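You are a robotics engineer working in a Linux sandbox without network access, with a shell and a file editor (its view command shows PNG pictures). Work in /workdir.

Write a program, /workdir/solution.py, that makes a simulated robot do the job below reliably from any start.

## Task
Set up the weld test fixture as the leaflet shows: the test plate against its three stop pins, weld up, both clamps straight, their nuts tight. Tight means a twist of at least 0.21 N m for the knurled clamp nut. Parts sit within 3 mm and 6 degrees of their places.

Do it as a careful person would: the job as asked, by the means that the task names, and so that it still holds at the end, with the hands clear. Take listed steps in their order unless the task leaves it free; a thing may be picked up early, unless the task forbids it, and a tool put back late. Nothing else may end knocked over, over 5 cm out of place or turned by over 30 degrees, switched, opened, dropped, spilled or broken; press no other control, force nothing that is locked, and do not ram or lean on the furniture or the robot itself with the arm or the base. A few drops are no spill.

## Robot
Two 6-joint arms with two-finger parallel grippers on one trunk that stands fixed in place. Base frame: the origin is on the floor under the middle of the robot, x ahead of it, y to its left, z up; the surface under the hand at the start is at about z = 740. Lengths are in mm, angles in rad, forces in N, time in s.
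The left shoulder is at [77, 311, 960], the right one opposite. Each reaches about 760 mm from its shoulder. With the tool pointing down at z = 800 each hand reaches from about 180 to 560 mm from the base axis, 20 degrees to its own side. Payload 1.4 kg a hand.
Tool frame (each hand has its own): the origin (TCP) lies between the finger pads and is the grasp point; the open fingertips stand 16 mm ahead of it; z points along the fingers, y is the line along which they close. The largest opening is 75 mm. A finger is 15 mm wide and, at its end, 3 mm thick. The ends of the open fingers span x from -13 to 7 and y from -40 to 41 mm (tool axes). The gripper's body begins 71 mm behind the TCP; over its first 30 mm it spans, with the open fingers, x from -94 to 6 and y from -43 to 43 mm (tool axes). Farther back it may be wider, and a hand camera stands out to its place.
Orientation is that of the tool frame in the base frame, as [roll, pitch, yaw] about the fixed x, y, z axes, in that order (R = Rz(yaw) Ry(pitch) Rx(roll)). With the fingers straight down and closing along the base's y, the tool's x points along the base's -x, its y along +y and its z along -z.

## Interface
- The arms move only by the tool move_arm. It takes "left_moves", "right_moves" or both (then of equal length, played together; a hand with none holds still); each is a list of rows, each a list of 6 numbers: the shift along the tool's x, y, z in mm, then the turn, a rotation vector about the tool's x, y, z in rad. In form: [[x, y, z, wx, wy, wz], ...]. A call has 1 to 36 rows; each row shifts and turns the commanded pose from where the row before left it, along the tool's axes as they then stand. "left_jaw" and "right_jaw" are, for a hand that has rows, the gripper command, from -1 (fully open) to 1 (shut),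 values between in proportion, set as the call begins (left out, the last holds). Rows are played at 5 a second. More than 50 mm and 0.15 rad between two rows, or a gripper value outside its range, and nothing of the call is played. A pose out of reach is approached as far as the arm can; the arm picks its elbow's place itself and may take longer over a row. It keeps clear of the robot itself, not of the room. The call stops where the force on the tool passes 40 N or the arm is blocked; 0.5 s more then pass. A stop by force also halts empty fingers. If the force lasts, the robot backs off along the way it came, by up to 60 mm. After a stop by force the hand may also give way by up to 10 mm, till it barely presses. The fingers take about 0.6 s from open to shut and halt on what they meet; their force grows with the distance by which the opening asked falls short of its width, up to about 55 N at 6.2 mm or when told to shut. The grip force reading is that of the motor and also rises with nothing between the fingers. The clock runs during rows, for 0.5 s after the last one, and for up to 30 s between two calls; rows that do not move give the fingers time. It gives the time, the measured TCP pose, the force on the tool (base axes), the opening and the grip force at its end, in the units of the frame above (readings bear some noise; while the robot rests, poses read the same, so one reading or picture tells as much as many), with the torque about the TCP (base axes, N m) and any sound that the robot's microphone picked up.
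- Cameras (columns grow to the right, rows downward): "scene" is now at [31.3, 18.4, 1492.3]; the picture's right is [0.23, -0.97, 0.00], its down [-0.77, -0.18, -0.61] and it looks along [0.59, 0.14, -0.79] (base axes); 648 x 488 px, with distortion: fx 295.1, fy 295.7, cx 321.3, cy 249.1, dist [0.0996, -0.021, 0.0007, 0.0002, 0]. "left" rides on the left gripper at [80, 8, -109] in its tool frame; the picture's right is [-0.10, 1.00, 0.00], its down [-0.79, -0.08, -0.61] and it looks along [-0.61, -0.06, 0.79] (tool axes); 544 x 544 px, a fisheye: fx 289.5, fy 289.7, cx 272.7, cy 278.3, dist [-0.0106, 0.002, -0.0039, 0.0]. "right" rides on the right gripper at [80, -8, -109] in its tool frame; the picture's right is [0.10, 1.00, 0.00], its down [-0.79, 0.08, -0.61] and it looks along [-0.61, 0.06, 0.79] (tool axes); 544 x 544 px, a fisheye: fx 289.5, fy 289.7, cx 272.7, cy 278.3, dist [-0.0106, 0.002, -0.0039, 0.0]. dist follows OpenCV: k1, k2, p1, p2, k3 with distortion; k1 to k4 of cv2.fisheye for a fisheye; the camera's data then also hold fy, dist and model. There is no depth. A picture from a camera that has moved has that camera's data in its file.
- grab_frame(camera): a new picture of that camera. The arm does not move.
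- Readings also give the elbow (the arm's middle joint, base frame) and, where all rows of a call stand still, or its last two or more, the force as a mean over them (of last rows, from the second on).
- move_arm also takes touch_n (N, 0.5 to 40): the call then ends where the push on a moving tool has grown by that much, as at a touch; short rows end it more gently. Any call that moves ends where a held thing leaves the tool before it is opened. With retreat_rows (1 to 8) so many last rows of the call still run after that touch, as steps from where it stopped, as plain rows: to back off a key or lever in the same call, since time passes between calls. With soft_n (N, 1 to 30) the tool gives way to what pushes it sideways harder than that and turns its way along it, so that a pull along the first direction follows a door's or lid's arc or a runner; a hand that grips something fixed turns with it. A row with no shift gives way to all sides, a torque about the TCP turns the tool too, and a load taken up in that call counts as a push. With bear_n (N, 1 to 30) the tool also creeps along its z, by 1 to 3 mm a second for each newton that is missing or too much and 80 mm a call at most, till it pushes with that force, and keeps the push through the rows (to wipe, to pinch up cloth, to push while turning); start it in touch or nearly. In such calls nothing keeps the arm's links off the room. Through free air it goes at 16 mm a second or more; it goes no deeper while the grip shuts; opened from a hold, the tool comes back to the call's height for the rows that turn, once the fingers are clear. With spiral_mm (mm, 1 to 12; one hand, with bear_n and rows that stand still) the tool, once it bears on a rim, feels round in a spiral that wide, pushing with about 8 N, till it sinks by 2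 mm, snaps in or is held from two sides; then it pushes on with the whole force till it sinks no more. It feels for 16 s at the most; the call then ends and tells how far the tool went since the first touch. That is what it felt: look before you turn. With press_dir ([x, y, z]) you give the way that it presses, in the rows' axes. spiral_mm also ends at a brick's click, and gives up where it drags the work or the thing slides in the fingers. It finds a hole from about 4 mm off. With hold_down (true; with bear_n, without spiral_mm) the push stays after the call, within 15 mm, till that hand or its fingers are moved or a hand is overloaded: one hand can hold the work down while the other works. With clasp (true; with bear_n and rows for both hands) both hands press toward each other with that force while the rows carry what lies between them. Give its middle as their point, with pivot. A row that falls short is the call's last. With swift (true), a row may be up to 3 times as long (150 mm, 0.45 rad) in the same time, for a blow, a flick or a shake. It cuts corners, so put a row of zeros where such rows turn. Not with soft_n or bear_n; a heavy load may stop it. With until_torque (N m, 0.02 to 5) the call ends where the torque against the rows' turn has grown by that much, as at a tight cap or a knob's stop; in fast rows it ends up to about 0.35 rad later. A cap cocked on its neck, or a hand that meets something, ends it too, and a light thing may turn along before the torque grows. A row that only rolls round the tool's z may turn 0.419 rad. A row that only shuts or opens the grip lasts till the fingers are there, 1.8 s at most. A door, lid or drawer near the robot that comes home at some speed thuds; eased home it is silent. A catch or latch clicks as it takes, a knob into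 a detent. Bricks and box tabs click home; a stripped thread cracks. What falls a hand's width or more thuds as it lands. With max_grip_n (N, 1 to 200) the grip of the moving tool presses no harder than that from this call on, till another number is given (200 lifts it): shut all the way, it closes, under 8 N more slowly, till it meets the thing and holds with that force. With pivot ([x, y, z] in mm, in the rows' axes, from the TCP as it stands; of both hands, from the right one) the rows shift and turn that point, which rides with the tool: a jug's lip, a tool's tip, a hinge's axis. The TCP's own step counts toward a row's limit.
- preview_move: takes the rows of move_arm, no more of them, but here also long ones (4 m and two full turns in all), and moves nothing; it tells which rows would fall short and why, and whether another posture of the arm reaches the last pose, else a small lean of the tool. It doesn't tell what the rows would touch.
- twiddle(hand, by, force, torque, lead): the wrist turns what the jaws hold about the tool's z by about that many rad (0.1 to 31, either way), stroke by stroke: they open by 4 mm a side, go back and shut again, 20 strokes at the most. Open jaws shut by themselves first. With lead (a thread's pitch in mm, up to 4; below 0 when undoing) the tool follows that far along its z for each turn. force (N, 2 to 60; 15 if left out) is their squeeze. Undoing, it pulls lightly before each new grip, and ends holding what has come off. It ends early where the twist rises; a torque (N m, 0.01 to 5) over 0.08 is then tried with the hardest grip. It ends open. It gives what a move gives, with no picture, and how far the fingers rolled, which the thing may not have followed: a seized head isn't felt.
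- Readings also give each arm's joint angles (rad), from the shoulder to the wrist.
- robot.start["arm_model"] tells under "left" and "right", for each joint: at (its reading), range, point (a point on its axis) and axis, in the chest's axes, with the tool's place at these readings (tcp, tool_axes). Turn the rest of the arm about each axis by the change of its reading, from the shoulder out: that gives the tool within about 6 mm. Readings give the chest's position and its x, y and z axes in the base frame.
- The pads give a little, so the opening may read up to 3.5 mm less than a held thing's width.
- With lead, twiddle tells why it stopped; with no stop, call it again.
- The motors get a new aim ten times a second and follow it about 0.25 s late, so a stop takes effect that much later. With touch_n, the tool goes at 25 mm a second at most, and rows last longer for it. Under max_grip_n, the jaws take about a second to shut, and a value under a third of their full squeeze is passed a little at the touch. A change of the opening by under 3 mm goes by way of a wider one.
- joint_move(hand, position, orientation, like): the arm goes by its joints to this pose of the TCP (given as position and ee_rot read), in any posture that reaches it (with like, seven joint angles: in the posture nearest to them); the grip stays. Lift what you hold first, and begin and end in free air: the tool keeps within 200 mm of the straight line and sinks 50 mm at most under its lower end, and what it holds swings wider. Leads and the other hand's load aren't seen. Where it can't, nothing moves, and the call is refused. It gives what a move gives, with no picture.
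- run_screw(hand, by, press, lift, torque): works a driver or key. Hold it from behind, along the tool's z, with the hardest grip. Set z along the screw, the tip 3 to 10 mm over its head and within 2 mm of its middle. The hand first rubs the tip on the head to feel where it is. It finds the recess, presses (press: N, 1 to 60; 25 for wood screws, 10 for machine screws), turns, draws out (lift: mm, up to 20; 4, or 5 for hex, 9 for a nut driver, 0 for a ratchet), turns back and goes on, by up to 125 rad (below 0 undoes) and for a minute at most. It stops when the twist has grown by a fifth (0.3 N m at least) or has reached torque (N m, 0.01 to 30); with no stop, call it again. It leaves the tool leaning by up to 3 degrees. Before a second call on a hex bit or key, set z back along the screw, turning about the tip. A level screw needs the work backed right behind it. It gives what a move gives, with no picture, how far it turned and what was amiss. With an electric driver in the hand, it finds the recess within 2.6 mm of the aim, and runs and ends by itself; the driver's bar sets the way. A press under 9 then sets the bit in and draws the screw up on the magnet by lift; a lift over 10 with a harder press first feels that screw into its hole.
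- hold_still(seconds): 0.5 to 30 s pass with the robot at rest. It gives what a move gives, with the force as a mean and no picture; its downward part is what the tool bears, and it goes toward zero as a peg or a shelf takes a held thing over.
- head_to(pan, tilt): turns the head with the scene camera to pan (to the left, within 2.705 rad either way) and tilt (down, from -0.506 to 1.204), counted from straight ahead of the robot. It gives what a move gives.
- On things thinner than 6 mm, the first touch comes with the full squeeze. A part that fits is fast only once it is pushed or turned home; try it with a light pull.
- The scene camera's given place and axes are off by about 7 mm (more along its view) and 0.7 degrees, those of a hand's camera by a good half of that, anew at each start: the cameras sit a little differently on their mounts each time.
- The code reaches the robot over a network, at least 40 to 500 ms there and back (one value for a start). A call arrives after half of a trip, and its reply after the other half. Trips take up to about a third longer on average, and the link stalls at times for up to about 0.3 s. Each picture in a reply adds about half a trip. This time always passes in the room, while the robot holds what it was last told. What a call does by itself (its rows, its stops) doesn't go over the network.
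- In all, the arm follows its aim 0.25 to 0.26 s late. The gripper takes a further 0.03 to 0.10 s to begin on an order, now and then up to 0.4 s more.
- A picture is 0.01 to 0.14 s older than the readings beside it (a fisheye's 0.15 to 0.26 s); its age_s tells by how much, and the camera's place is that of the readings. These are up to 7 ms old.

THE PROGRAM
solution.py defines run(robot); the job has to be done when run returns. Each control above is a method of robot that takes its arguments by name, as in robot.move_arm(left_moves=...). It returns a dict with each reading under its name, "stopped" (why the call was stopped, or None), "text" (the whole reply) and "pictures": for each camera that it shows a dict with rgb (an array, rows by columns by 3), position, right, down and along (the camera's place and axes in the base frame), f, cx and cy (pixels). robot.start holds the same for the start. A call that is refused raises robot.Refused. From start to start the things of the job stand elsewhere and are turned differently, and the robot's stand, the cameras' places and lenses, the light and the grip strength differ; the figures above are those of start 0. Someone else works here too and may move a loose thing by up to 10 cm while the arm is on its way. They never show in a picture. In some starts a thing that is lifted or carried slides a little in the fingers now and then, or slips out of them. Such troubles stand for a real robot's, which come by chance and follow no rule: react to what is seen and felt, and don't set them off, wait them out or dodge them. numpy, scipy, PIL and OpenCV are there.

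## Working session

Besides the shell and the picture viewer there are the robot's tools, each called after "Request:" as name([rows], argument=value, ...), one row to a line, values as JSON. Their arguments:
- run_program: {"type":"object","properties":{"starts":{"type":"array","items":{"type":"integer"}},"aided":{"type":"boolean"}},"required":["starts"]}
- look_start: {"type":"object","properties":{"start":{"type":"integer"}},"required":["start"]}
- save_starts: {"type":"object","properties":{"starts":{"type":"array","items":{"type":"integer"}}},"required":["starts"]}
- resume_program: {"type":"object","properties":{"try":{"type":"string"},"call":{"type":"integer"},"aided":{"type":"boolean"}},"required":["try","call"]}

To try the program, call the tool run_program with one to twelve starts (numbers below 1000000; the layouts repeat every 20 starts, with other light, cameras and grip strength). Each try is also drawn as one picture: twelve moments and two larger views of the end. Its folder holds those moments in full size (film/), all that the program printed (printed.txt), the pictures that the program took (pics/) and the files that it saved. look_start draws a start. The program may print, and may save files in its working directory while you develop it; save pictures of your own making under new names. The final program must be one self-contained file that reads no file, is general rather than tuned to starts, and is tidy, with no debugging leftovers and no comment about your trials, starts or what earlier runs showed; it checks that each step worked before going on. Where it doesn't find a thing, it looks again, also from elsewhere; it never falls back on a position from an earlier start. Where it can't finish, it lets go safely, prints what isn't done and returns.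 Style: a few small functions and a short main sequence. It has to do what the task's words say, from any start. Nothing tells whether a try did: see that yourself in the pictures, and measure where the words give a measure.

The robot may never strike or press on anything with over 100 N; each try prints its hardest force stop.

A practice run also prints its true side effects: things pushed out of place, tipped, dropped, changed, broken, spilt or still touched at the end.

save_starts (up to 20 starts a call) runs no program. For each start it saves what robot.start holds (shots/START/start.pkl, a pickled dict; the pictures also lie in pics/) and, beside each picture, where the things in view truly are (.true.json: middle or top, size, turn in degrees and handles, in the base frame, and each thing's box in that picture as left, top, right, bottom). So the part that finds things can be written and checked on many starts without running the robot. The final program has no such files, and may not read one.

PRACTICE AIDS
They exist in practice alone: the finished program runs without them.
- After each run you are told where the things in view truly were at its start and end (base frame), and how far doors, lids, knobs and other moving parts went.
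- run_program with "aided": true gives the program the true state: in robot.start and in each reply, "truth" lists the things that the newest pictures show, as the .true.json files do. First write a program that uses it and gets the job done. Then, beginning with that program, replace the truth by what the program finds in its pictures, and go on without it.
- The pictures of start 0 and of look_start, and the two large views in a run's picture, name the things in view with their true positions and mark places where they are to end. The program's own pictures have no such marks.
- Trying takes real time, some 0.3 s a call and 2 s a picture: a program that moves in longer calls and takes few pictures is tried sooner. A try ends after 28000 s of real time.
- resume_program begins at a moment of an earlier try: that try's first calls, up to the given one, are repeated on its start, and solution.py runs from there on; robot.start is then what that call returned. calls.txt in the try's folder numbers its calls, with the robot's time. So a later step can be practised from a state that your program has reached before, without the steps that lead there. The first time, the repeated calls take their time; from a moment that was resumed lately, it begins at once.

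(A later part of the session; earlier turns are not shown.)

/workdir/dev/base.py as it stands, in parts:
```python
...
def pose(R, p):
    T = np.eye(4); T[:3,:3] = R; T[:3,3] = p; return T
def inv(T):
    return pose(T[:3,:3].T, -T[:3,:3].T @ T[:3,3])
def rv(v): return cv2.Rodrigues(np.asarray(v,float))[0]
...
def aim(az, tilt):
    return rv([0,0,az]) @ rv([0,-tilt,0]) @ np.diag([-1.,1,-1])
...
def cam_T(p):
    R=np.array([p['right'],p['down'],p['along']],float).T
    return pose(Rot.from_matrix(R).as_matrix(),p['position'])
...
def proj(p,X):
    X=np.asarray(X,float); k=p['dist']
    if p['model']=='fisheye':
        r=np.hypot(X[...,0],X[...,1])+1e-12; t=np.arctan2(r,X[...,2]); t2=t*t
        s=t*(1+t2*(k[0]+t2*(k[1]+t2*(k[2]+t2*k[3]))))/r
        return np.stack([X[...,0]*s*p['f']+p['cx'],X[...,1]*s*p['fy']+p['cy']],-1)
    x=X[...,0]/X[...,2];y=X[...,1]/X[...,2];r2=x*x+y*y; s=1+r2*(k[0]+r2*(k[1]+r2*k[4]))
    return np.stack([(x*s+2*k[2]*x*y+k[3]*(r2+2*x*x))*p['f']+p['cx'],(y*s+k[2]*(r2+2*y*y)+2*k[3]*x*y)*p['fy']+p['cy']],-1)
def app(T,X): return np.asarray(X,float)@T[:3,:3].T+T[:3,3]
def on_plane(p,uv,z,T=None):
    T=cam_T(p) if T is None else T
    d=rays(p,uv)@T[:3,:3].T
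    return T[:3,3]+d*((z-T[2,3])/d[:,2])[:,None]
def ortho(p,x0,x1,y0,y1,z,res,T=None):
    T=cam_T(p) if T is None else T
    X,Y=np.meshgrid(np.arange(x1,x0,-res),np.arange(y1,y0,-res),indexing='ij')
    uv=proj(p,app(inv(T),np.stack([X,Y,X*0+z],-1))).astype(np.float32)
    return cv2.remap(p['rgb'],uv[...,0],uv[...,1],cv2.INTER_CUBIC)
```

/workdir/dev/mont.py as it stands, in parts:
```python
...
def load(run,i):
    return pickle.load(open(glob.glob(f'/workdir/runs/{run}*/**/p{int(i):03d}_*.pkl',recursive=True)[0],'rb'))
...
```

Request:
run_program(starts=[0,2,9,13])

```text
start 0: the program ran to its end; ended at 192 s after 143 calls; force stops 0; side effects: none; picture: runs/004_start0/film.png
truly, at the start (base frame, mm): rest button middle [488.0, 308.0, 763.0], turned -116.0 degrees; rest button middle [469.0, 270.0, 763.0], turned -116.0 degrees; rest button middle [451.0, 232.0, 763.0], turned -116.0 degrees; stop pin middle [432.0, 194.0, 767.0], turned -116.0 degrees; stop pin middle [533.0, 286.0, 767.0], turned -116.0 degrees; stop pin middle [514.0, 248.0, 767.0], turned -116.0 degrees; heel post middle [496.0, 210.0, 769.0], turned -116.0 degrees; heel post middle [477.0, 173.0, 769.0], turned -116.0 degrees; welded test plate middle [721.0, 295.0, 747.0], turned -53.0 degrees; strap clamp middle [493.0, -179.0, 746.0], turned -79.0 degrees; thick washer middle [429.0, -148.0, 744.0], turned -66.0 degrees; strap clamp middle [623.0, -184.0, 746.0], turned -88.0 degrees; thick washer middle [527.0, -283.0, 744.0], turned -57.0 degrees; spark shield middle [699.0, -240.0, 785.0], turned -106.0 degrees; knurled clamp nut middle [443.0, -269.0, 750.0], turned -21.0 degrees; knurled clamp nut middle [597.0, -296.0, 750.0], turned 3.0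 degrees
truly, at the end (base frame, mm): rest button middle [488.0, 308.0, 763.0], turned -116.0 degrees; rest button middle [469.0, 270.0, 763.0], turned -116.0 degrees; rest button middle [451.0, 232.0, 763.0], turned -116.0 degrees; stop pin middle [432.0, 194.0, 767.0], turned -116.0 degrees; stop pin middle [533.0, 286.0, 767.0], turned -116.0 degrees; stop pin middle [514.0, 248.0, 767.0], turned -116.0 degrees; heel post middle [496.0, 210.0, 769.0], turned -116.0 degrees; heel post middle [477.0, 173.0, 769.0], turned -116.0 degrees; welded test plate middle [721.0, 295.0, 747.0], turned -53.0 degrees; strap clamp middle [493.0, -179.0, 746.0], turned -79.0 degrees; thick washer middle [429.0, -148.0, 744.0], turned -66.0 degrees; strap clamp middle [623.0, -184.0, 746.0], turned -88.0 degrees; thick washer middle [527.0, -283.0, 744.0], turned -57.0 degrees; spark shield middle [699.0, -240.0, 785.0], turned -106.0 degrees; knurled clamp nut middle [443.0, -269.0, 750.0], turned -21.0 degrees; knurled clamp nut middle [597.0, -296.0, 750.0], turned 3.0 degrees
 
r 118.1 [531.2  28.3 880. ] err [ 0.3 -0.1  0.4] [ 0.  -0.1 -0.2] F [0.7 0.6 1.7] w 74.9 
r 121.2 [556.9   1.4 890.3] err [0.1 0.5 0.6] [-0.2 -0.4  0.5] F [-1.6 -2.4 -0.7] w 74.9 
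r 123.3 [555.8  -2.6 896.1] err [-0.3 -0.4  1.1] [-0.4 -0.1 -0.2] F [0.7 0.  0.6] w 74.9 
r 126.2 [ 595.9 -122.5  880. ] err [0.4 0.2 2.4] [-0.1 -0.2  0. ] F [2.4 0.9 0.7] w 74.9 
r 130.3 [533.  -45.2 887.2] err [0.3 0.1 1.2] [ 0.  -0.2  0.4] F [-3.7 -3.4 -1.1] w 74.9 
r 133.4 [529.5 -68.7 878.3] err [0.6 0.5 1. ] [-0.2 -0.3 -0.1] F [-3.7 -1.7 -0.7] w 74.9 
r 135.3 [6.171e+02 5.000e-01 9.178e+02] err [-0.1 -1.7  0.6] [-0.4 -0.  -0.1] F [-11.1  -4.8  -1.1] w 74.9 
r 137.4 [519.4 -76.3 890.5] err [ 0.3  0.3 -0.5] [ 0.2 -0.3 -0. ] F [ 4.1  2.5 -0.4] w 74.9 
r 139.3 [565.9  32.3 880. ] err [-2.2  0.5  0. ] [-0.1  0.1  0.2] F [-4.2 -2.1  0.1] w 74.9 
r 141.6 [ 538.3 -101.7  893.6] err [ 0.7 -0.3  0.7] [-0.3 -0.1 -0.3] F [-5.  -0.3 -0.6] w 74.9 
r 143.5 [530.  -72.6 894.8] err [-0.1  0.8 -0.8] [-0.1  0.1  0.3] F [-0.3  0.  -1.8] w 74.9 
r 146.2 [494.6 -38.7 880. ] err [ 0.1  0.5 -1.7] [0.1 0.1 0.5] F [ 3.   2.5 -0.3] w 74.9 
r 149.0 [ 498.4 -103.2  902.3] err [-0.4  0.  -0.9] [ 0.1 -0.   0.1] F [-3.3 -0.7 -1.1] w 74.9 
r 152.7 [ 557.1 -121.6  893.2] err [-0.5  0.1 -0.3] [ 0.1 -0.1  0.4] F [-6.7 -2.8 -0.1] w 74.9 
r 154.6 [532.7 -51.3 880. ] err [-1.3  0.3  1.1] [ 0.2 -0.1  0.5] F [-3.7 -3.1  0.3] w 74.9 
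r 156.7 [482.8 -17.8 882.2] err [ 0.  -0.5  0.9] [-0.3 -0.3  0. ] F [-3.8 -4.1  0. ] w 74.9 
r 160.4 [ 400. -350.  880.] err [1.5 0.4 0.7] [-0.4 -0.4  0.1] F [-2.7  1.1 -0.1] w 56.2 
r 162.7 [ 400. -350.  880.] err [1.7 0.3 0.7] [-0.1 -0.5  0.1] F [-1.8  0.1 -0.3] w 37.8 
r 165.0 [ 400. -350.  880.] err [ 2.1  0.4 -0.5] [-0.1 -0.1  0.1] F [-3.7  0.4 -0.2] w 19.1 
r 167.3 [ 400. -350.  880.] err [ 1.   0.6 -0.9] [-0.1 -0.   0.1] F [3.  0.5 0.5] w 0.0 
r 169.8 [ 400. -350.  880.] err [ 1.5  0.4 -0.3] [-0.1 -0.1  0.1] F [-0.3  0.7  0. ] w 74.9 
r 172.0 [ 260. -460.  990.] err [ 0.5 -0.6 -2. ] [-0.4  0.  -0.1] F [ 1.4 -0.2 -0.7] w 74.9 
l 177.3 [ 330.  -40. 1150.] err [-0.1 -0.6 -1.1] [-0.2  0.1  0.2] F [-2.3  1.9 -0.9] w 74.9 
l 182.2 [ 330.  -40. 1150.] err [-0.4 -1.  -0.7] [ 0.2 -0.3  0.2] F [-1.3  0.6 -1.1] w 74.9 
l 185.9 [ 330.  -40. 1150.] err [-1. -1. -1.] [ 0.1 -0.1 -0. ] F [-0.2  0.2  0.4] w 74.9 
l 188.8 [ 330.  -60. 1150.] err [-0.4 -0.8 -0.4] [-0.2 -0.1  0.2] F [0.5 0.  1.7] w 74.9 
l 192.1 [ 330.  -60. 1150.] err [-0.3 -1.1 -1.9] [ 0.2  0.1 -0.1] F [ 3.1 -1.5  1.9] w 74.9

start 2: the program ran to its end; ended at 228 s after 143 calls; force stops 0; side effects: none; picture: runs/004_start2/film.png
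truly, at the start (base frame, mm): rest button middle [395.0, 353.0, 763.0], turned -86.0 degrees; rest button middle [398.0, 311.0, 763.0], turned -86.0 degrees; rest button middle [400.0, 269.0, 763.0], turned -86.0 degrees; stop pin middle [403.0, 227.0, 767.0], turned -86.0 degrees; stop pin middle [445.0, 356.0, 767.0], turned -86.0 degrees; stop pin middle [447.0, 314.0, 767.0], turned -86.0 degrees; heel post middle [450.0, 272.0, 769.0], turned -86.0 degrees; heel post middle [453.0, 231.0, 769.0], turned -86.0 degrees; welded test plate middle [604.0, 208.0, 747.0], turned -86.0 degrees; strap clamp middle [382.0, -170.0, 746.0], turned -58.0 degrees; thick washer middle [572.0, -204.0, 744.0], turned -69.0 degrees; strap clamp middle [486.0, -231.0, 746.0], turned -76.0 degrees; thick washer middle [491.0, -309.0, 744.0], turned -97.0 degrees; spark shield middle [659.0, -274.0, 785.0], turned -64.0 degrees; knurled clamp nut middle [425.0, -350.0, 750.0], turned -31.0 degrees; knurled clamp nut middle [562.0, -368.0, 750.0], turned -13.0 degrees
truly, at the end (base frame, mm): rest button middle [395.0, 353.0, 763.0], turned -86.0 degrees; rest button middle [398.0, 311.0, 763.0], turned -86.0 degrees; rest button middle [400.0, 269.0, 763.0], turned -86.0 degrees; stop pin middle [403.0, 227.0, 767.0], turned -86.0 degrees; stop pin middle [445.0, 356.0, 767.0], turned -86.0 degrees; stop pin middle [447.0, 314.0, 767.0], turned -86.0 degrees; heel post middle [450.0, 272.0, 769.0], turned -86.0 degrees; heel post middle [453.0, 231.0, 769.0], turned -86.0 degrees; welded test plate middle [604.0, 208.0, 747.0], turned -86.0 degrees; strap clamp middle [382.0, -170.0, 746.0], turned -58.0 degrees; thick washer middle [572.0, -204.0, 744.0], turned -69.0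 degrees; strap clamp middle [486.0, -231.0, 746.0], turned -76.0 degrees; thick washer middle [491.0, -309.0, 744.0], turned -97.0 degrees; spark shield middle [659.0, -274.0, 785.0], turned -64.0 degrees; knurled clamp nut middle [425.0, -350.0, 750.0], turned -31.0 degrees; knurled clamp nut middle [562.0, -368.0, 750.0], turned -13.0 degrees
80. ] err [-1.7  0.1  0.8] [-0.2 -0.4 -0.2] F [-2.7 -0.5  1.2] w 75.0 
r 145.2 [556.9   1.4 890.3] err [-0.7  0.5  1.1] [-0.2 -0.3  0.5] F [-4.1 -3.7 -0.8] w 75.0 
r 147.7 [555.8  -2.6 896.1] err [-0.1  0.4  0.6] [-0.   0.1  0. ] F [-5.4 -3.1 -0.4] w 75.0 
r 151.1 [ 595.9 -122.5  880. ] err [-0.9 -0.9  1.8] [-0.2 -0.1  0.1] F [-2.8  0.6  0.7] w 75.0 
r 155.6 [533.  -45.2 887.2] err [-1.   0.2  0.5] [ 0.  -0.3  0.5] F [-4.4 -3.4  0. ] w 75.0 
r 159.1 [529.5 -68.7 878.3] err [0.4 0.9 0.5] [-0.1 -0.4 -0. ] F [-1.8 -0.1  0.5] w 75.0 
r 161.5 [6.171e+02 5.000e-01 9.178e+02] err [0.2 0.7 1.6] [-0.4 -0.1  0. ] F [-5.3 -2.   0. ] w 75.0 
r 164.1 [519.4 -76.3 890.5] err [-1.6  0.5 -0.8] [ 0.  -0.1 -0. ] F [ 3.8  1.6 -0.6] w 75.0 
r 166.5 [565.9  32.3 880. ] err [-4.4  0.5  0.5] [-0.4  0.1  0.5] F [-4.  -3.   0.2] w 75.0 
r 169.3 [ 538.3 -101.7  893.6] err [-1.7  0.7  2.7] [-0.2 -0.   0. ] F [-4.1 -0.9 -0.9] w 75.0 
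r 171.6 [530.  -72.6 894.8] err [-1.2  1.5  1.8] [ 0.  -0.2  0.3] F [-5.3 -2.9 -1.6] w 75.0 
r 174.8 [494.6 -38.7 880. ] err [ 0.   0.9 -1.4] [-0.   0.1  0.3] F [ 3.6  2.7 -0.3] w 75.0 
r 177.8 [ 498.4 -103.2  902.3] err [ 1.6 -0.8  1.4] [-0.  -0.3  0.1] F [-4.3 -0.4  0.6] w 75.0 
r 182.0 [ 557.1 -121.6  893.2] err [0.6 0.6 1.1] [-0.1 -0.3  0.4] F [-2.9 -1.6  0.3] w 75.0 
r 184.3 [532.7 -51.3 880. ] err [-0.5  3.2  2.2] [ 0.2 -0.2  0.5] F [-3.7 -2.3  0.1] w 75.0 
r 187.0 [482.8 -17.8 882.2] err [1.6 0.1 2.9] [-0.1 -0.3  0.1] F [-3.4 -2.9 -0.4] w 75.0 
r 191.1 [ 400. -350.  880.] err [ 2.   1.3 -1. ] [-0.1 -0.3 -0. ] F [-4.3  0.4  0.5] w 56.0 
r 193.8 [ 400. -350.  880.] err [ 2.   1.1 -0.9] [-0.2 -0.3 -0. ] F [-0.6 -1.6  0. ] w 38.0 
r 196.6 [ 400. -350.  880.] err [ 1.9  1.  -1.5] [-0.2 -0.3 -0. ] F [ 0.8 -0.5  1.1] w 19.0 
r 199.3 [ 400. -350.  880.] err [ 1.8  0.9 -1.4] [-0.2 -0.3 -0. ] F [ 0.3 -0.3  0.5] w 0.0 
r 202.2 [ 400. -350.  880.] err [ 1.8  1.1 -1.4] [-0.2 -0.3 -0.1] F [ 1.  -0.2 -0.4] w 74.8 
r 205.0 [ 260. -460.  990.] err [ 0.2  0.2 -2.9] [-0.1 -0.1  0. ] F [-3.8  3.4 -3.3] w 74.8 
l 210.5 [ 330.  -40. 1150.] err [-2.8  1.1 -0.5] [-0.1  0.3  0.2] F [-1.6  1.9 -1.4] w 75.0 
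l 216.1 [ 330.  -40. 1150.] err [ 0.  -0.4 -1.2] [ 0.  -0.2  0.4] F [-1.6  1.4 -1.8] w 75.0 
l 220.3 [ 330.  -40. 1150.] err [-1.  -0.9 -0.4] [ 0.2 -0.3 -0. ] F [-0.1  0.1  2.2] w 75.0 
l 223.6 [ 330.  -60. 1150.] err [-1.3 -2.2 -0.3] [-0.1 -0.   0. ] F [-2.9  2.  -2.1] w 75.0 
l 227.3 [ 330.  -60. 1150.] err [ 0.  -1.3  0. ] [ 0.1  0.2 -0.1] F [-1.2  1.6 -0.9] w 75.0

start 9: the program ran to its end; ended at 218 s after 143 calls; force stops 0; side effects: none; picture: runs/004_start9/film.png
truly, at the start (base frame, mm): rest button middle [488.0, 262.0, 763.0], turned -109.0 degrees; rest button middle [475.0, 222.0, 763.0], turned -109.0 degrees; rest button middle [461.0, 183.0, 763.0], turned -109.0 degrees; stop pin middle [447.0, 143.0, 767.0], turned -109.0 degrees; stop pin middle [536.0, 246.0, 767.0], turned -109.0 degrees; stop pin middle [522.0, 206.0, 767.0], turned -109.0 degrees; heel post middle [508.0, 166.0, 769.0], turned -109.0 degrees; heel post middle [494.0, 127.0, 769.0], turned -109.0 degrees; welded test plate middle [649.0, 284.0, 747.0], turned -74.0 degrees; strap clamp middle [441.0, -153.0, 746.0], turned -95.0 degrees; thick washer middle [621.0, -205.0, 744.0], turned -109.0 degrees; strap clamp middle [490.0, -216.0, 746.0], turned -83.0 degrees; thick washer middle [621.0, -282.0, 744.0], turned -113.0 degrees; spark shield middle [737.0, -300.0, 785.0], turned -84.0 degrees; knurled clamp nut middle [479.0, -321.0, 750.0], turned -18.0 degrees; knurled clamp nut middle [555.0, -353.0, 750.0], turned -1.0 degrees
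truly, at the end (base frame, mm): rest button middle [488.0, 262.0, 763.0], turned -109.0 degrees; rest button middle [475.0, 222.0, 763.0], turned -109.0 degrees; rest button middle [461.0, 183.0, 763.0], turned -109.0 degrees; stop pin middle [447.0, 143.0, 767.0], turned -109.0 degrees; stop pin middle [536.0, 246.0, 767.0], turned -109.0 degrees; stop pin middle [522.0, 206.0, 767.0], turned -109.0 degrees; heel post middle [508.0, 166.0, 769.0], turned -109.0 degrees; heel post middle [494.0, 127.0, 769.0], turned -109.0 degrees; welded test plate middle [649.0, 284.0, 747.0], turned -74.0 degrees; strap clamp middle [441.0, -153.0, 746.0], turned -95.0 degrees; thick washer middle [621.0, -205.0, 744.0], turned -109.0 degrees; strap clamp middle [490.0, -216.0, 746.0], turned -83.0 degrees; thick washer middle [621.0, -282.0, 744.0], turned -113.0 degrees; spark shield middle [737.0, -300.0, 785.0], turned -84.0 degrees; knurled clamp nut middle [479.0, -321.0, 750.0], turned -18.0 degrees; knurled clamp nut middle [555.0, -353.0, 750.0], turned -1.0 degrees
2  28.3 880. ] err [ 0.1 -0.8 -0.5] [-0.1 -0.2  0.1] F [-4.2 -1.9  0.9] w 74.9 
r 137.9 [556.9   1.4 890.3] err [0.4 1.1 0.8] [-0.  -0.5  0.3] F [-4.9 -4.2 -0.1] w 74.9 
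r 140.4 [555.8  -2.6 896.1] err [0.9 0.7 0.6] [-0.  -0.5 -0.3] F [1.5 0.5 0.5] w 74.9 
r 143.6 [ 595.9 -122.5  880. ] err [1.4 0.3 1. ] [-0.1 -0.3 -0.1] F [-6.1 -0.8 -0.8] w 74.9 
r 148.1 [533.  -45.2 887.2] err [0.5 0.6 0.6] [-0.3 -0.4  0.2] F [-4.1 -2.7  0. ] w 74.9 
r 151.5 [529.5 -68.7 878.3] err [-0.4  0.4  1.2] [ 0.  -0.4 -0.3] F [-2.9 -1.4  0.9] w 74.9 
r 153.7 [6.171e+02 5.000e-01 9.178e+02] err [-0.8  3.2  3.4] [-0.  -0.5 -0.1] F [-4.7 -2.9 -0.5] w 74.9 
r 156.2 [519.4 -76.3 890.5] err [ 0.4  2.1 -0.9] [ 0.  -0.1  0.1] F [-6.9 -0.5 -1.6] w 74.9 
r 158.4 [565.9  32.3 880. ] err [ 0.2  1.8 -0.2] [-0.1 -0.   0.4] F [-4.6 -2.8  0.3] w 74.9 
r 161.0 [ 538.3 -101.7  893.6] err [ 1.9 -1.1 -1.4] [ 0.  -0.3 -0.2] F [-0.5 -0.4 -1.1] w 74.9 
r 163.3 [530.  -72.6 894.8] err [ 1.5 -0.3 -0.4] [ 0.1 -0.1 -0. ] F [ 2.9  1.  -1. ] w 74.9 
r 166.3 [494.6 -38.7 880. ] err [ 0.1 -0.8 -1.6] [-0.  -0.1  0.4] F [-1.6 -0.7  0.4] w 74.9 
r 169.4 [ 498.4 -103.2  902.3] err [ 0.5 -0.3  0.7] [ 0.1 -0.1 -0.1] F [-4.  -0.7 -0.8] w 74.9 
r 173.4 [ 557.1 -121.6  893.2] err [-1.9  0.1  0. ] [-0.  -0.2  0.4] F [-2.7 -1.5 -0.1] w 74.9 
r 175.7 [532.7 -51.3 880. ] err [-2.   1.6  0.3] [ 0.2 -0.2  0.2] F [-5.7 -7.2  0.3] w 74.9 
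r 178.1 [482.8 -17.8 882.2] err [-0.3  0.2  0.2] [-0.2 -0.2  0.1] F [-4.2 -5.  -0.3] w 74.9 
r 182.2 [ 400. -350.  880.] err [ 3.1 -1.2 -1.5] [-0.2 -0.3 -0.1] F [-3.2  0.2 -1.4] w 56.2 
r 184.8 [ 400. -350.  880.] err [ 2.2 -0.6 -2.3] [-0.2 -0.2  0. ] F [ 2.2 -1.1 -0.2] w 37.8 
r 187.4 [ 400. -350.  880.] err [ 2.2 -1.  -2.4] [ 0.1 -0.2 -0.1] F [-2.6  1.5 -0.4] w 19.1 
r 190.1 [ 400. -350.  880.] err [ 2.5 -0.5 -2.3] [ 0.1 -0.2 -0.1] F [-1.7 -0.5 -1.5] w 0.0 
r 192.9 [ 400. -350.  880.] err [ 2.6 -0.1 -2.3] [ 0.1 -0.2 -0. ] F [ 0.9 -1.   0.8] w 74.9 
r 195.5 [ 260. -460.  990.] err [ 0.   2.4 -1.8] [-0.1 -0.1 -0.2] F [ 0.6 -0.9 -0.6] w 74.9 
l 200.9 [ 330.  -40. 1150.] err [-0.1 -3.7 -3.6] [0.  0.1 0.2] F [-1.3  2.8 -0.7] w 74.9 
l 206.4 [ 330.  -40. 1150.] err [-1.4 -1.4 -1.1] [ 0.2 -0.4  0.4] F [-1.3  0.   0.4] w 74.9 
l 210.4 [ 330.  -40. 1150.] err [-1.2 -2.  -0.4] [ 0.2 -0.2  0.1] F [-0.8 -1.1 -0.5] w 74.9 
l 213.7 [ 330.  -60. 1150.] err [-0.8 -1.5  0. ] [-0.1 -0.2 -0.1] F [-2.3  1.  -2.5] w 74.9 
l 217.4 [ 330.  -60. 1150.] err [ 0.  -1.6 -1.4] [0.1 0.1 0.2] F [ 1.4 -0.7 -0.1] w 74.9

start 13: the program ran to its end; ended at 188 s after 143 calls; force stops 0; side effects: none; picture: runs/004_start13/film.png
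truly, at the start (base frame, mm): rest button middle [446.0, 308.0, 763.0], turned -99.0 degrees; rest button middle [439.0, 266.0, 763.0], turned -99.0 degrees; rest button middle [433.0, 225.0, 763.0], turned -99.0 degrees; stop pin middle [427.0, 183.0, 767.0], turned -99.0 degrees; stop pin middle [495.0, 300.0, 767.0], turned -99.0 degrees; stop pin middle [489.0, 259.0, 767.0], turned -99.0 degrees; heel post middle [482.0, 217.0, 769.0], turned -99.0 degrees; heel post middle [476.0, 176.0, 769.0], turned -99.0 degrees; welded test plate middle [680.0, 283.0, 747.0], turned -49.0 degrees; strap clamp middle [528.0, -113.0, 746.0], turned -50.0 degrees; thick washer middle [526.0, -182.0, 744.0], turned -104.0 degrees; strap clamp middle [610.0, -182.0, 746.0], turned -78.0 degrees; thick washer middle [586.0, -265.0, 744.0], turned -82.0 degrees; spark shield middle [713.0, -232.0, 785.0], turned -63.0 degrees; knurled clamp nut middle [461.0, -328.0, 750.0], turned -11.0 degrees; knurled clamp nut middle [532.0, -300.0, 750.0], turned -19.0 degrees
truly, at the end (base frame, mm): rest button middle [446.0, 308.0, 763.0], turned -99.0 degrees; rest button middle [439.0, 266.0, 763.0], turned -99.0 degrees; rest button middle [433.0, 225.0, 763.0], turned -99.0 degrees; stop pin middle [427.0, 183.0, 767.0], turned -99.0 degrees; stop pin middle [495.0, 300.0, 767.0], turned -99.0 degrees; stop pin middle [489.0, 259.0, 767.0], turned -99.0 degrees; heel post middle [482.0, 217.0, 769.0], turned -99.0 degrees; heel post middle [476.0, 176.0, 769.0], turned -99.0 degrees; welded test plate middle [680.0, 283.0, 747.0], turned -49.0 degrees; strap clamp middle [528.0, -113.0, 746.0], turned -50.0 degrees; thick washer middle [526.0, -182.0, 744.0], turned -104.0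 degrees; strap clamp middle [610.0, -182.0, 746.0], turned -78.0 degrees; thick washer middle [586.0, -265.0, 744.0], turned -82.0 degrees; spark shield middle [713.0, -232.0, 785.0], turned -63.0 degrees; knurled clamp nut middle [461.0, -328.0, 750.0], turned -11.0 degrees; knurled clamp nut middle [532.0, -300.0, 750.0], turned -19.0 degrees
 [531.2  28.3 880. ] err [-0.3 -0.   1.5] [-0.1 -0.2 -0. ] F [-4.4 -1.9  0.5] w 75.0 
r 118.2 [556.9   1.4 890.3] err [0.1 1.2 0.7] [ 0.2 -0.1  0.2] F [-4.  -4.4  0.2] w 75.0 
r 120.2 [555.8  -2.6 896.1] err [ 0.1  1.1 -0. ] [ 0.1 -0.2 -0.1] F [-5.2 -2.  -1.2] w 75.0 
r 123.0 [ 595.9 -122.5  880. ] err [ 0.3 -0.6 -1.5] [-0.2 -0.2 -0.2] F [-10.3  -0.7  -0.6] w 75.0 
r 127.1 [533.  -45.2 887.2] err [0.  0.8 0.5] [ 0.2 -0.4  0.1] F [-3.9 -2.5  0.1] w 75.0 
r 130.1 [529.5 -68.7 878.3] err [ 0.8 -0.   0.4] [-0.1 -0.5 -0. ] F [-3.7 -1.2 -0.3] w 75.0 
r 131.9 [6.171e+02 5.000e-01 9.178e+02] err [-0.3  0.5  0.6] [-0.1 -0.3  0.1] F [9.4 3.7 0.3] w 75.0 
r 133.9 [519.4 -76.3 890.5] err [ 1.1  0.5 -2.5] [-0.2  0.1 -0.2] F [3.9 1.9 0.5] w 75.0 
r 135.8 [565.9  32.3 880. ] err [-1.9  0.8  0.4] [-0.3 -0.1  0.6] F [-4.2 -1.9  0.1] w 75.0 
r 138.0 [ 538.3 -101.7  893.6] err [-0.4  0.4  0.7] [ 0.1 -0.4 -0.1] F [-4.9 -1.4 -0.8] w 75.0 
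r 139.8 [530.  -72.6 894.8] err [-0.3  0.9 -0. ] [ 0.1 -0.1  0.3] F [-3.4 -1.2 -1.4] w 75.0 
r 142.4 [494.6 -38.7 880. ] err [ 0.2 -0.1 -1.3] [-0.1 -0.   0.3] F [ 3.8  2.6 -1.5] w 75.0 
r 145.0 [ 498.4 -103.2  902.3] err [ 0.5  0.3 -0.5] [ 0.2 -0.1  0. ] F [-3.7 -1.4 -1. ] w 75.0 
r 148.7 [ 557.1 -121.6  893.2] err [0.7 0.4 0.7] [ 0.1 -0.4  0.3] F [-3.6 -2.   1.2] w 75.0 
r 150.5 [532.7 -51.3 880. ] err [-1.1  1.1  1.2] [ 0.1 -0.   0.4] F [-1.9 -1.1  0.1] w 75.0 
r 152.5 [482.8 -17.8 882.2] err [-0.6  0.4  1.3] [ 0.1 -0.4  0.2] F [-4.2 -3.8 -1. ] w 75.0 
r 156.2 [ 400. -350.  880.] err [ 1.3 -1.1 -1.3] [-0.3 -0.4 -0.2] F [-3.8  0.1 -1.4] w 56.0 
r 158.4 [ 400. -350.  880.] err [-0.1 -0.3 -2.1] [-0. -0.  0.] F [ 3.5 -1.2 -0.5] w 38.0 
r 160.6 [ 400. -350.  880.] err [ 1.  -0.4 -1.9] [-0. -0.  0.] F [-2.1  0.8  0.1] w 19.0 
r 162.8 [ 400. -350.  880.] err [ 1.  -0.5 -1.8] [-0. -0.  0.] F [-0.3 -0.1  0.3] w 0.0 
r 165.2 [ 400. -350.  880.] err [ 1.1 -0.1 -1.7] [-0. -0.  0.] F [-0.3 -0.5  0. ] w 74.7 
r 167.5 [ 260. -460.  990.] err [-2.1 -1.1 -2.3] [-0.3  0.2 -0.1] F [ 4.  -2.8 -0.4] w 74.7 
l 172.7 [ 330.  -40. 1150.] err [-3.  -1.5 -1. ] [ 0.1 -0.1  0.3] F [-1.6  1.3 -1.3] w 75.0 
l 177.6 [ 330.  -40. 1150.] err [-1.  -1.1 -1.1] [ 0.2 -0.2  0.2] F [-3.3  1.3 -1.4] w 75.0 
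l 181.2 [ 330.  -40. 1150.] err [-0.6 -1.1 -1.7] [ 0.2 -0.1 -0.1] F [-1.8  0.  -0.3] w 75.0 
l 184.1 [ 330.  -60. 1150.] err [ 0.  -1.1 -0.8] [ 0.  -0.2  0.1] F [-2.   3.1 -2.3] w 75.0 
l 187.3 [ 330.  -60. 1150.] err [-1.2 -1.4 -2.2] [0.3 0.4 0.2] F [ 2.4 -1.   1.7] w 75.0
```

```bash
cd /workdir; python3 - <<'EOF'
import sys; sys.path.insert(0,'dev')
from base import *; from mont import load
ims=[]
for i in (63,64,65,67):
    p=load('004_start2',i); o=p['o']
    T=pose(Rot.from_euler('xyz',o['left_ee_rot']).as_matrix(),o['left_position'])
    u,v=proj(p,app(inv(cam_T(p))@T,[0,0,-90])).astype(int)
    im=np.pad(p['rgb'],((200,200),(200,200),(0,0)))[v+200-120:v+200+120,u+200-120:u+200+120]
    im=(255*(im/255.)**0.6).astype(np.uint8)
    ims.append(cv2.resize(im,None,fx=2.5,fy=2.5,interpolation=cv2.INTER_CUBIC))
cv2.imwrite('tmp/a.png',np.vstack([np.hstack(ims[:2]),np.hstack(ims[2:])])[...,::-1])
EOF
```

```text
Traceback (most recent call last):
  File "<stdin>", line 6, in <module>
KeyError: 'left_ee_rot'
```

View /workdir/tmp/a.png

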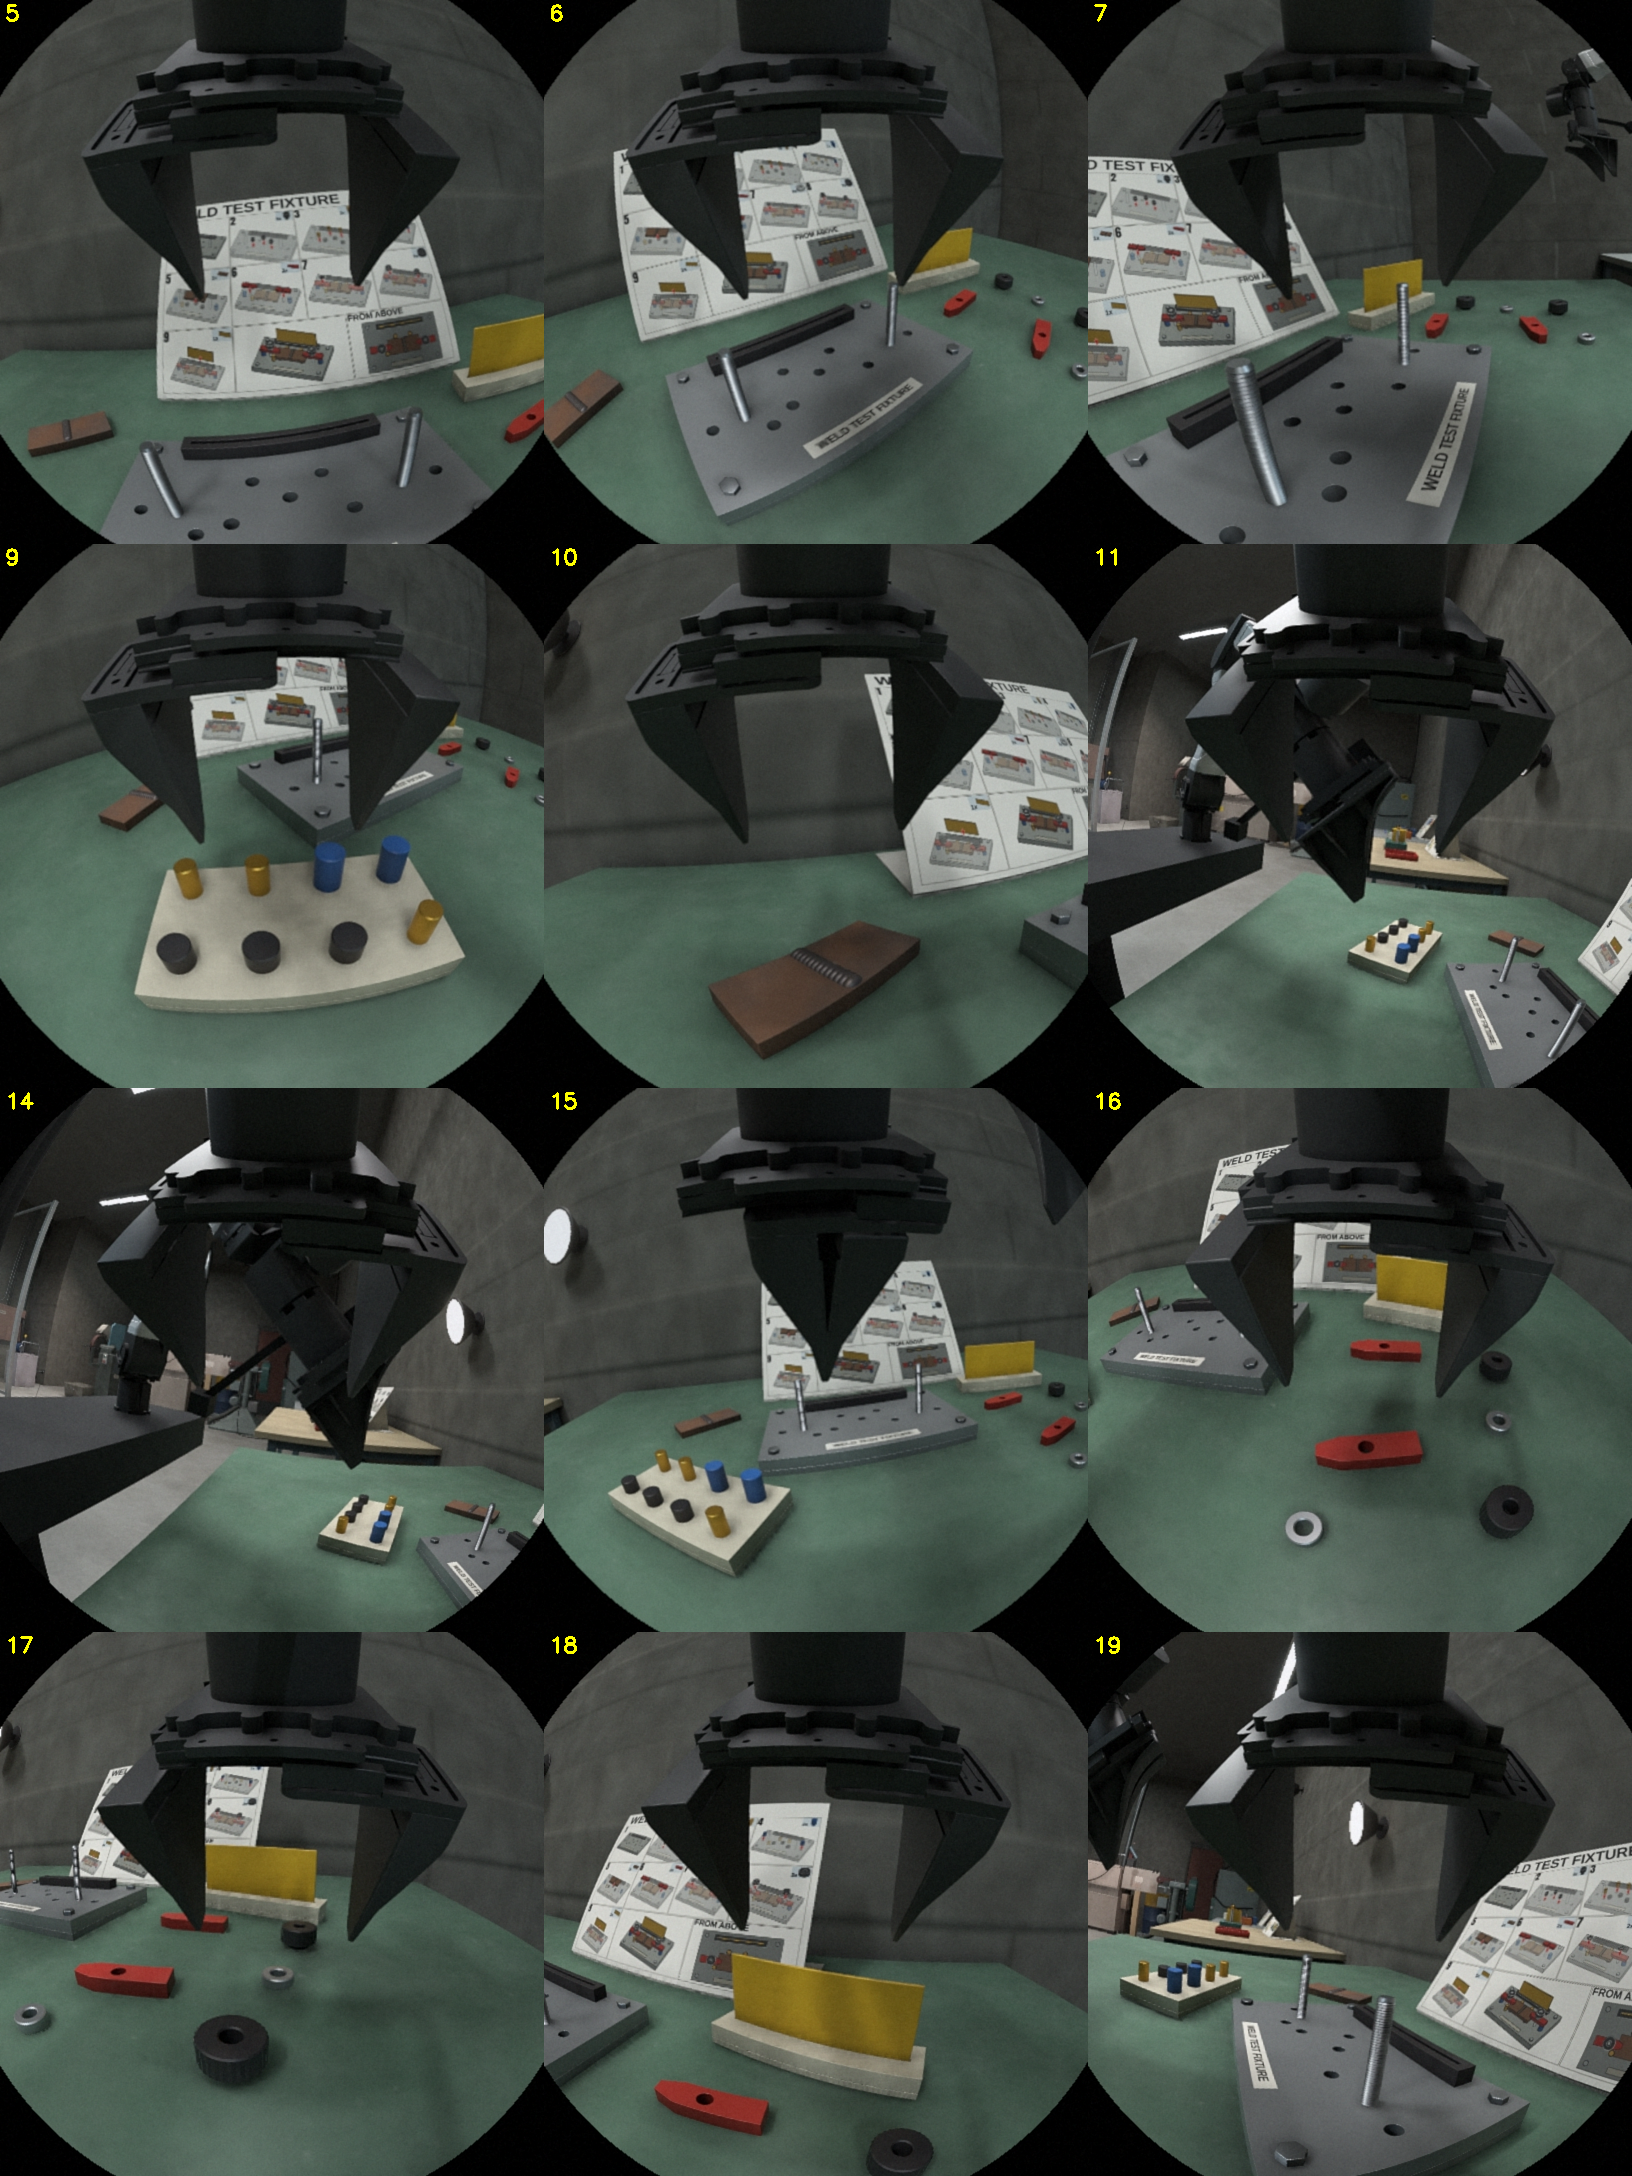

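```bash
cd /workdir; rm tmp/a.png; python3 - <<'EOF'
import sys; sys.path.insert(0,'dev')
from base import *; from mont import load
def P(x,y,z,az=0,tilt=0): return pose(aim(np.radians(az),np.radians(tilt)),[x,y,z])
Z=lambda a: pose(rv([0,0,a]),[0,0,0])
ims=[]
print(load('004_start2',5)['o'])
for i,T in ((63,P(330,-40,1150,-60,90)@Z(np.pi/2)),(64,P(330,-40,1150,-60,90)),(65,P(330,-40,1150,-60,90)@Z(-np.pi/2)),(67,P(330,-60,1150,-90,70)@Z(.7))):
    p=load('004_start2',i); o=p['o']
    u,v=proj(p,app(inv(cam_T(p))@T,[0,0,-90])).astype(int)
    im=np.pad(p['rgb'],((200,200),(200,200),(0,0)))[v+200-120:v+200+120,u+200-120:u+200+120]
    im=cv2.resize(im,None,fx=2.5,fy=2.5,interpolation=cv2.INTER_CUBIC)
    if i in (63,65):
        X,Zz=np.meshgrid(np.arange(-150,150,.5),np.arange(-260,40,.5))
        uv=proj(p,app(inv(cam_T(p))@T,np.stack([X,X*0,Zz],-1))).astype(np.float32)
        im=cv2.remap(p['rgb'],uv[...,0],uv[...,1],cv2.INTER_CUBIC); print(app(inv(T),p['position']))
        im[20::100]=(255,255,0); im[:,::100]=(255,255,0)
    im=(255*(im/255.)**0.6).astype(np.uint8)
    ims.append(im)
cv2.imwrite('tmp/a.png',np.vstack([np.hstack(ims[:2]),np.hstack(ims[2:])])[...,::-1])
EOF
```

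```text
{'stopped': None, 'text': 'taken', 'taken': ''}
[-235.40210751  335.9        -199.07158959]
[ 235.40210751 -335.9        -199.07158959]
```

View /workdir/tmp/a.png

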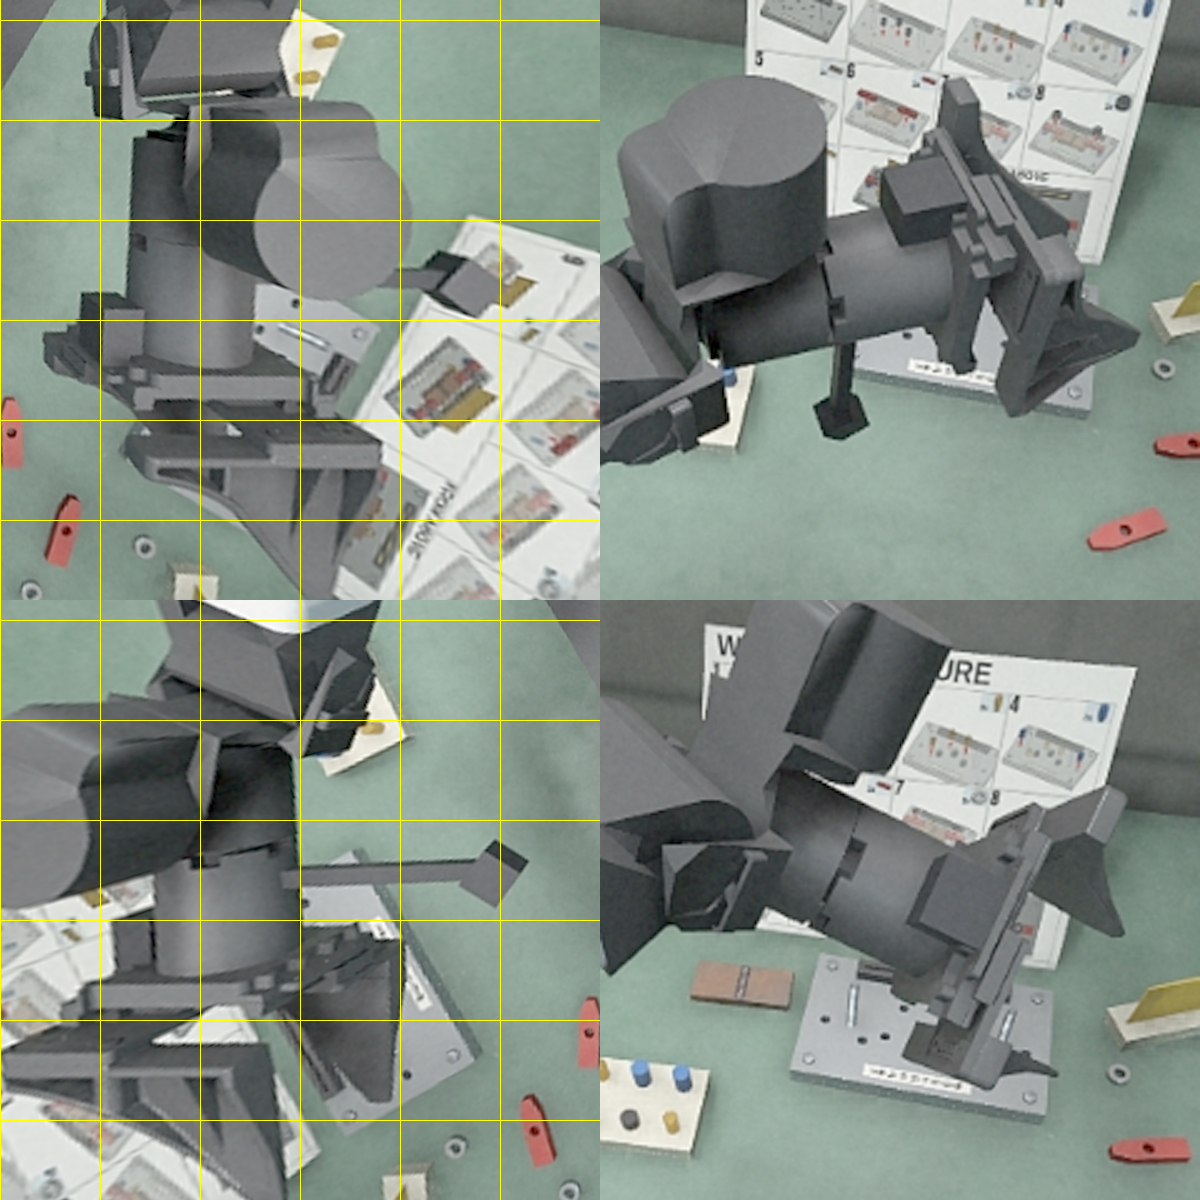

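```bash
cd /workdir; rm -f tmp/a.png; cat > tmp/ba.py <<'EOF'
import sys; sys.path.insert(0,'dev')
from base import *; from mont import load
import pickle
np.set_printoptions(suppress=True,precision=1,linewidth=150)
obs={5:((0,0),dict(heelL=(141,510),pinL=(196,535),btnL=(231,523),backL=(252,482),btnM=(290,497),backR=(321,472),btnR=(355,507),heelR=(435,469),sL=(177,515),tL=(147,449),sR=(403,484),tR=(415,412))),
6:((544,0),dict(heelL=(712,430),pinL=(774,425),btnL=(793,405),backL=(784,372),btnM=(819,372),backR=(829,351),btnR=(869,365),heelR=(906,332),sL=(744,418),tL=(724,354),sR=(891,344),tR=(893,285),FL=(724,517),BL=(666,377),FR=(971,349),l1=(803,447),l2=(815,458),l3=(922,384),l4=(912,378))),
7:((1088,0),dict(heelL=(1232,535),pinL=(1334,493),btnL=(1340,457),backL=(1292,422),btnM=(1344,409),backR=(1338,385),btnR=(1398,386),heelR=(1414,350),sL=(1276,499),tL=(1240,367),sR=(1405,363),tR=(1403,285),l1=(1407,499),l2=(1439,506),l3=(1475,383),l4=(1455,383))),
19:((1088,1632),dict(heelR=(1394,2130),btnR=(1331,2074),btnM=(1338,2049),backL=(1349,2036),btnL=(1300,2031),pinL=(1285,2022),sR=(1368,2103),tR=(1385,1999),sL=(1302,2016),tL=(1307,1957),BR=(1529,2106),FL=(1233,1998)))}
pics={i:load('003',i) for i in obs}
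names=sorted({n for i in obs for n in obs[i][1]})
UV={i:{n:543-(np.array(v)-obs[i][0]) for n,v in obs[i][1].items()} for i in obs}
X0=np.array([np.mean([on_plane(pics[i],UV[i][n],830 if n[0]=='t' else 765)[0] for i in obs if n in UV[i]],0) for n in names])
def unpack(x):
    X=x[:X0.size].reshape(-1,3); C={}
    for k,i in enumerate(obs):
        d=x[X0.size+6*k:][:6]; T=cam_T(pics[i]); C[i]=pose(rv(d[3:]/100)@T[:3,:3],T[:3,3]+d[:3])
    return X,C
def res(x):
    X,C=unpack(x); r=[]
    for i in obs:
        for n,uv in UV[i].items(): r+=list(proj(pics[i],app(inv(C[i]),X[names.index(n)]))-uv)
    r+=[10*(X[k,2]-764) for k,n in enumerate(names) if n[0]!='t']
    r+=[10*(X[names.index('heelL'),0]-X[names.index('heelR'),0])]
    return np.r_[r,x[X0.size:]*0.03]
s=least_squares(res,np.r_[X0.ravel(),np.zeros(24)]); X,C=unpack(s.x); print(np.sqrt(np.mean(s.fun**2)))
c=(X[names.index('heelL')]+X[names.index('heelR')])/2; print(c)
for n,x in zip(names,X): print(n,x-c)
print(s.x[X0.size:].reshape(-1,6)*[1,1,1,.573,.573,.573])
pickle.dump((c,C),open('tmp/ba.pkl','wb'))
ims=[ortho(pics[i],c[0]-100,c[0]+110,c[1]-150,c[1]+150,764,0.5,C[i]) for i in obs]
for im in ims: im[20::100]=(255,255,0); im[:,::100]=(255,255,0)
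cv2.imwrite('tmp/a.png',np.vstack([np.hstack(ims[:2]),np.hstack(ims[2:])])[...,::-1])
EOF
python3 tmp/ba.py
```

```text
0.4302958420456067
[611.4  46.1 764. ]
BL [ 86.4 128.6  -0. ]
BR [  85.2 -132.    -0. ]
FL [-71.2 126.4  -0. ]
FR [ -67.8 -128.7   -0. ]
backL [31.9 26.2 -0. ]
backR [ 31.9 -25.8  -0. ]
btnL [-9.1 40.6  0. ]
btnM [11.6  0.4 -0. ]
btnR [ -9.4 -39.7  -0. ]
heelL [ -0.  106.2  -0. ]
heelR [   0.  -106.2    0. ]
l1 [-48.3  55.3   0. ]
l2 [-61.6  55.1  -0. ]
l3 [-61.2 -54.7  -0. ]
l4 [-47.9 -54.2  -0. ]
pinL [-19.2  63.   -0. ]
sL [-0.3 79.  -0. ]
sR [ -1.3 -78.3  -0. ]
tL [-0.6 79.  64.8]
tR [ -0.8 -77.7  65.7]
[[ 1.3  5.6 -2.2  1.8  2.1  0.1]
 [ 3.4  1.7 -3.3  1.9  1.9  0.4]
 [ 1.7 -2.6 -3.3  1.7  2.1  0.7]
 [-6.5 -4.7  7.1  1.9 -3.7  2.6]]
```

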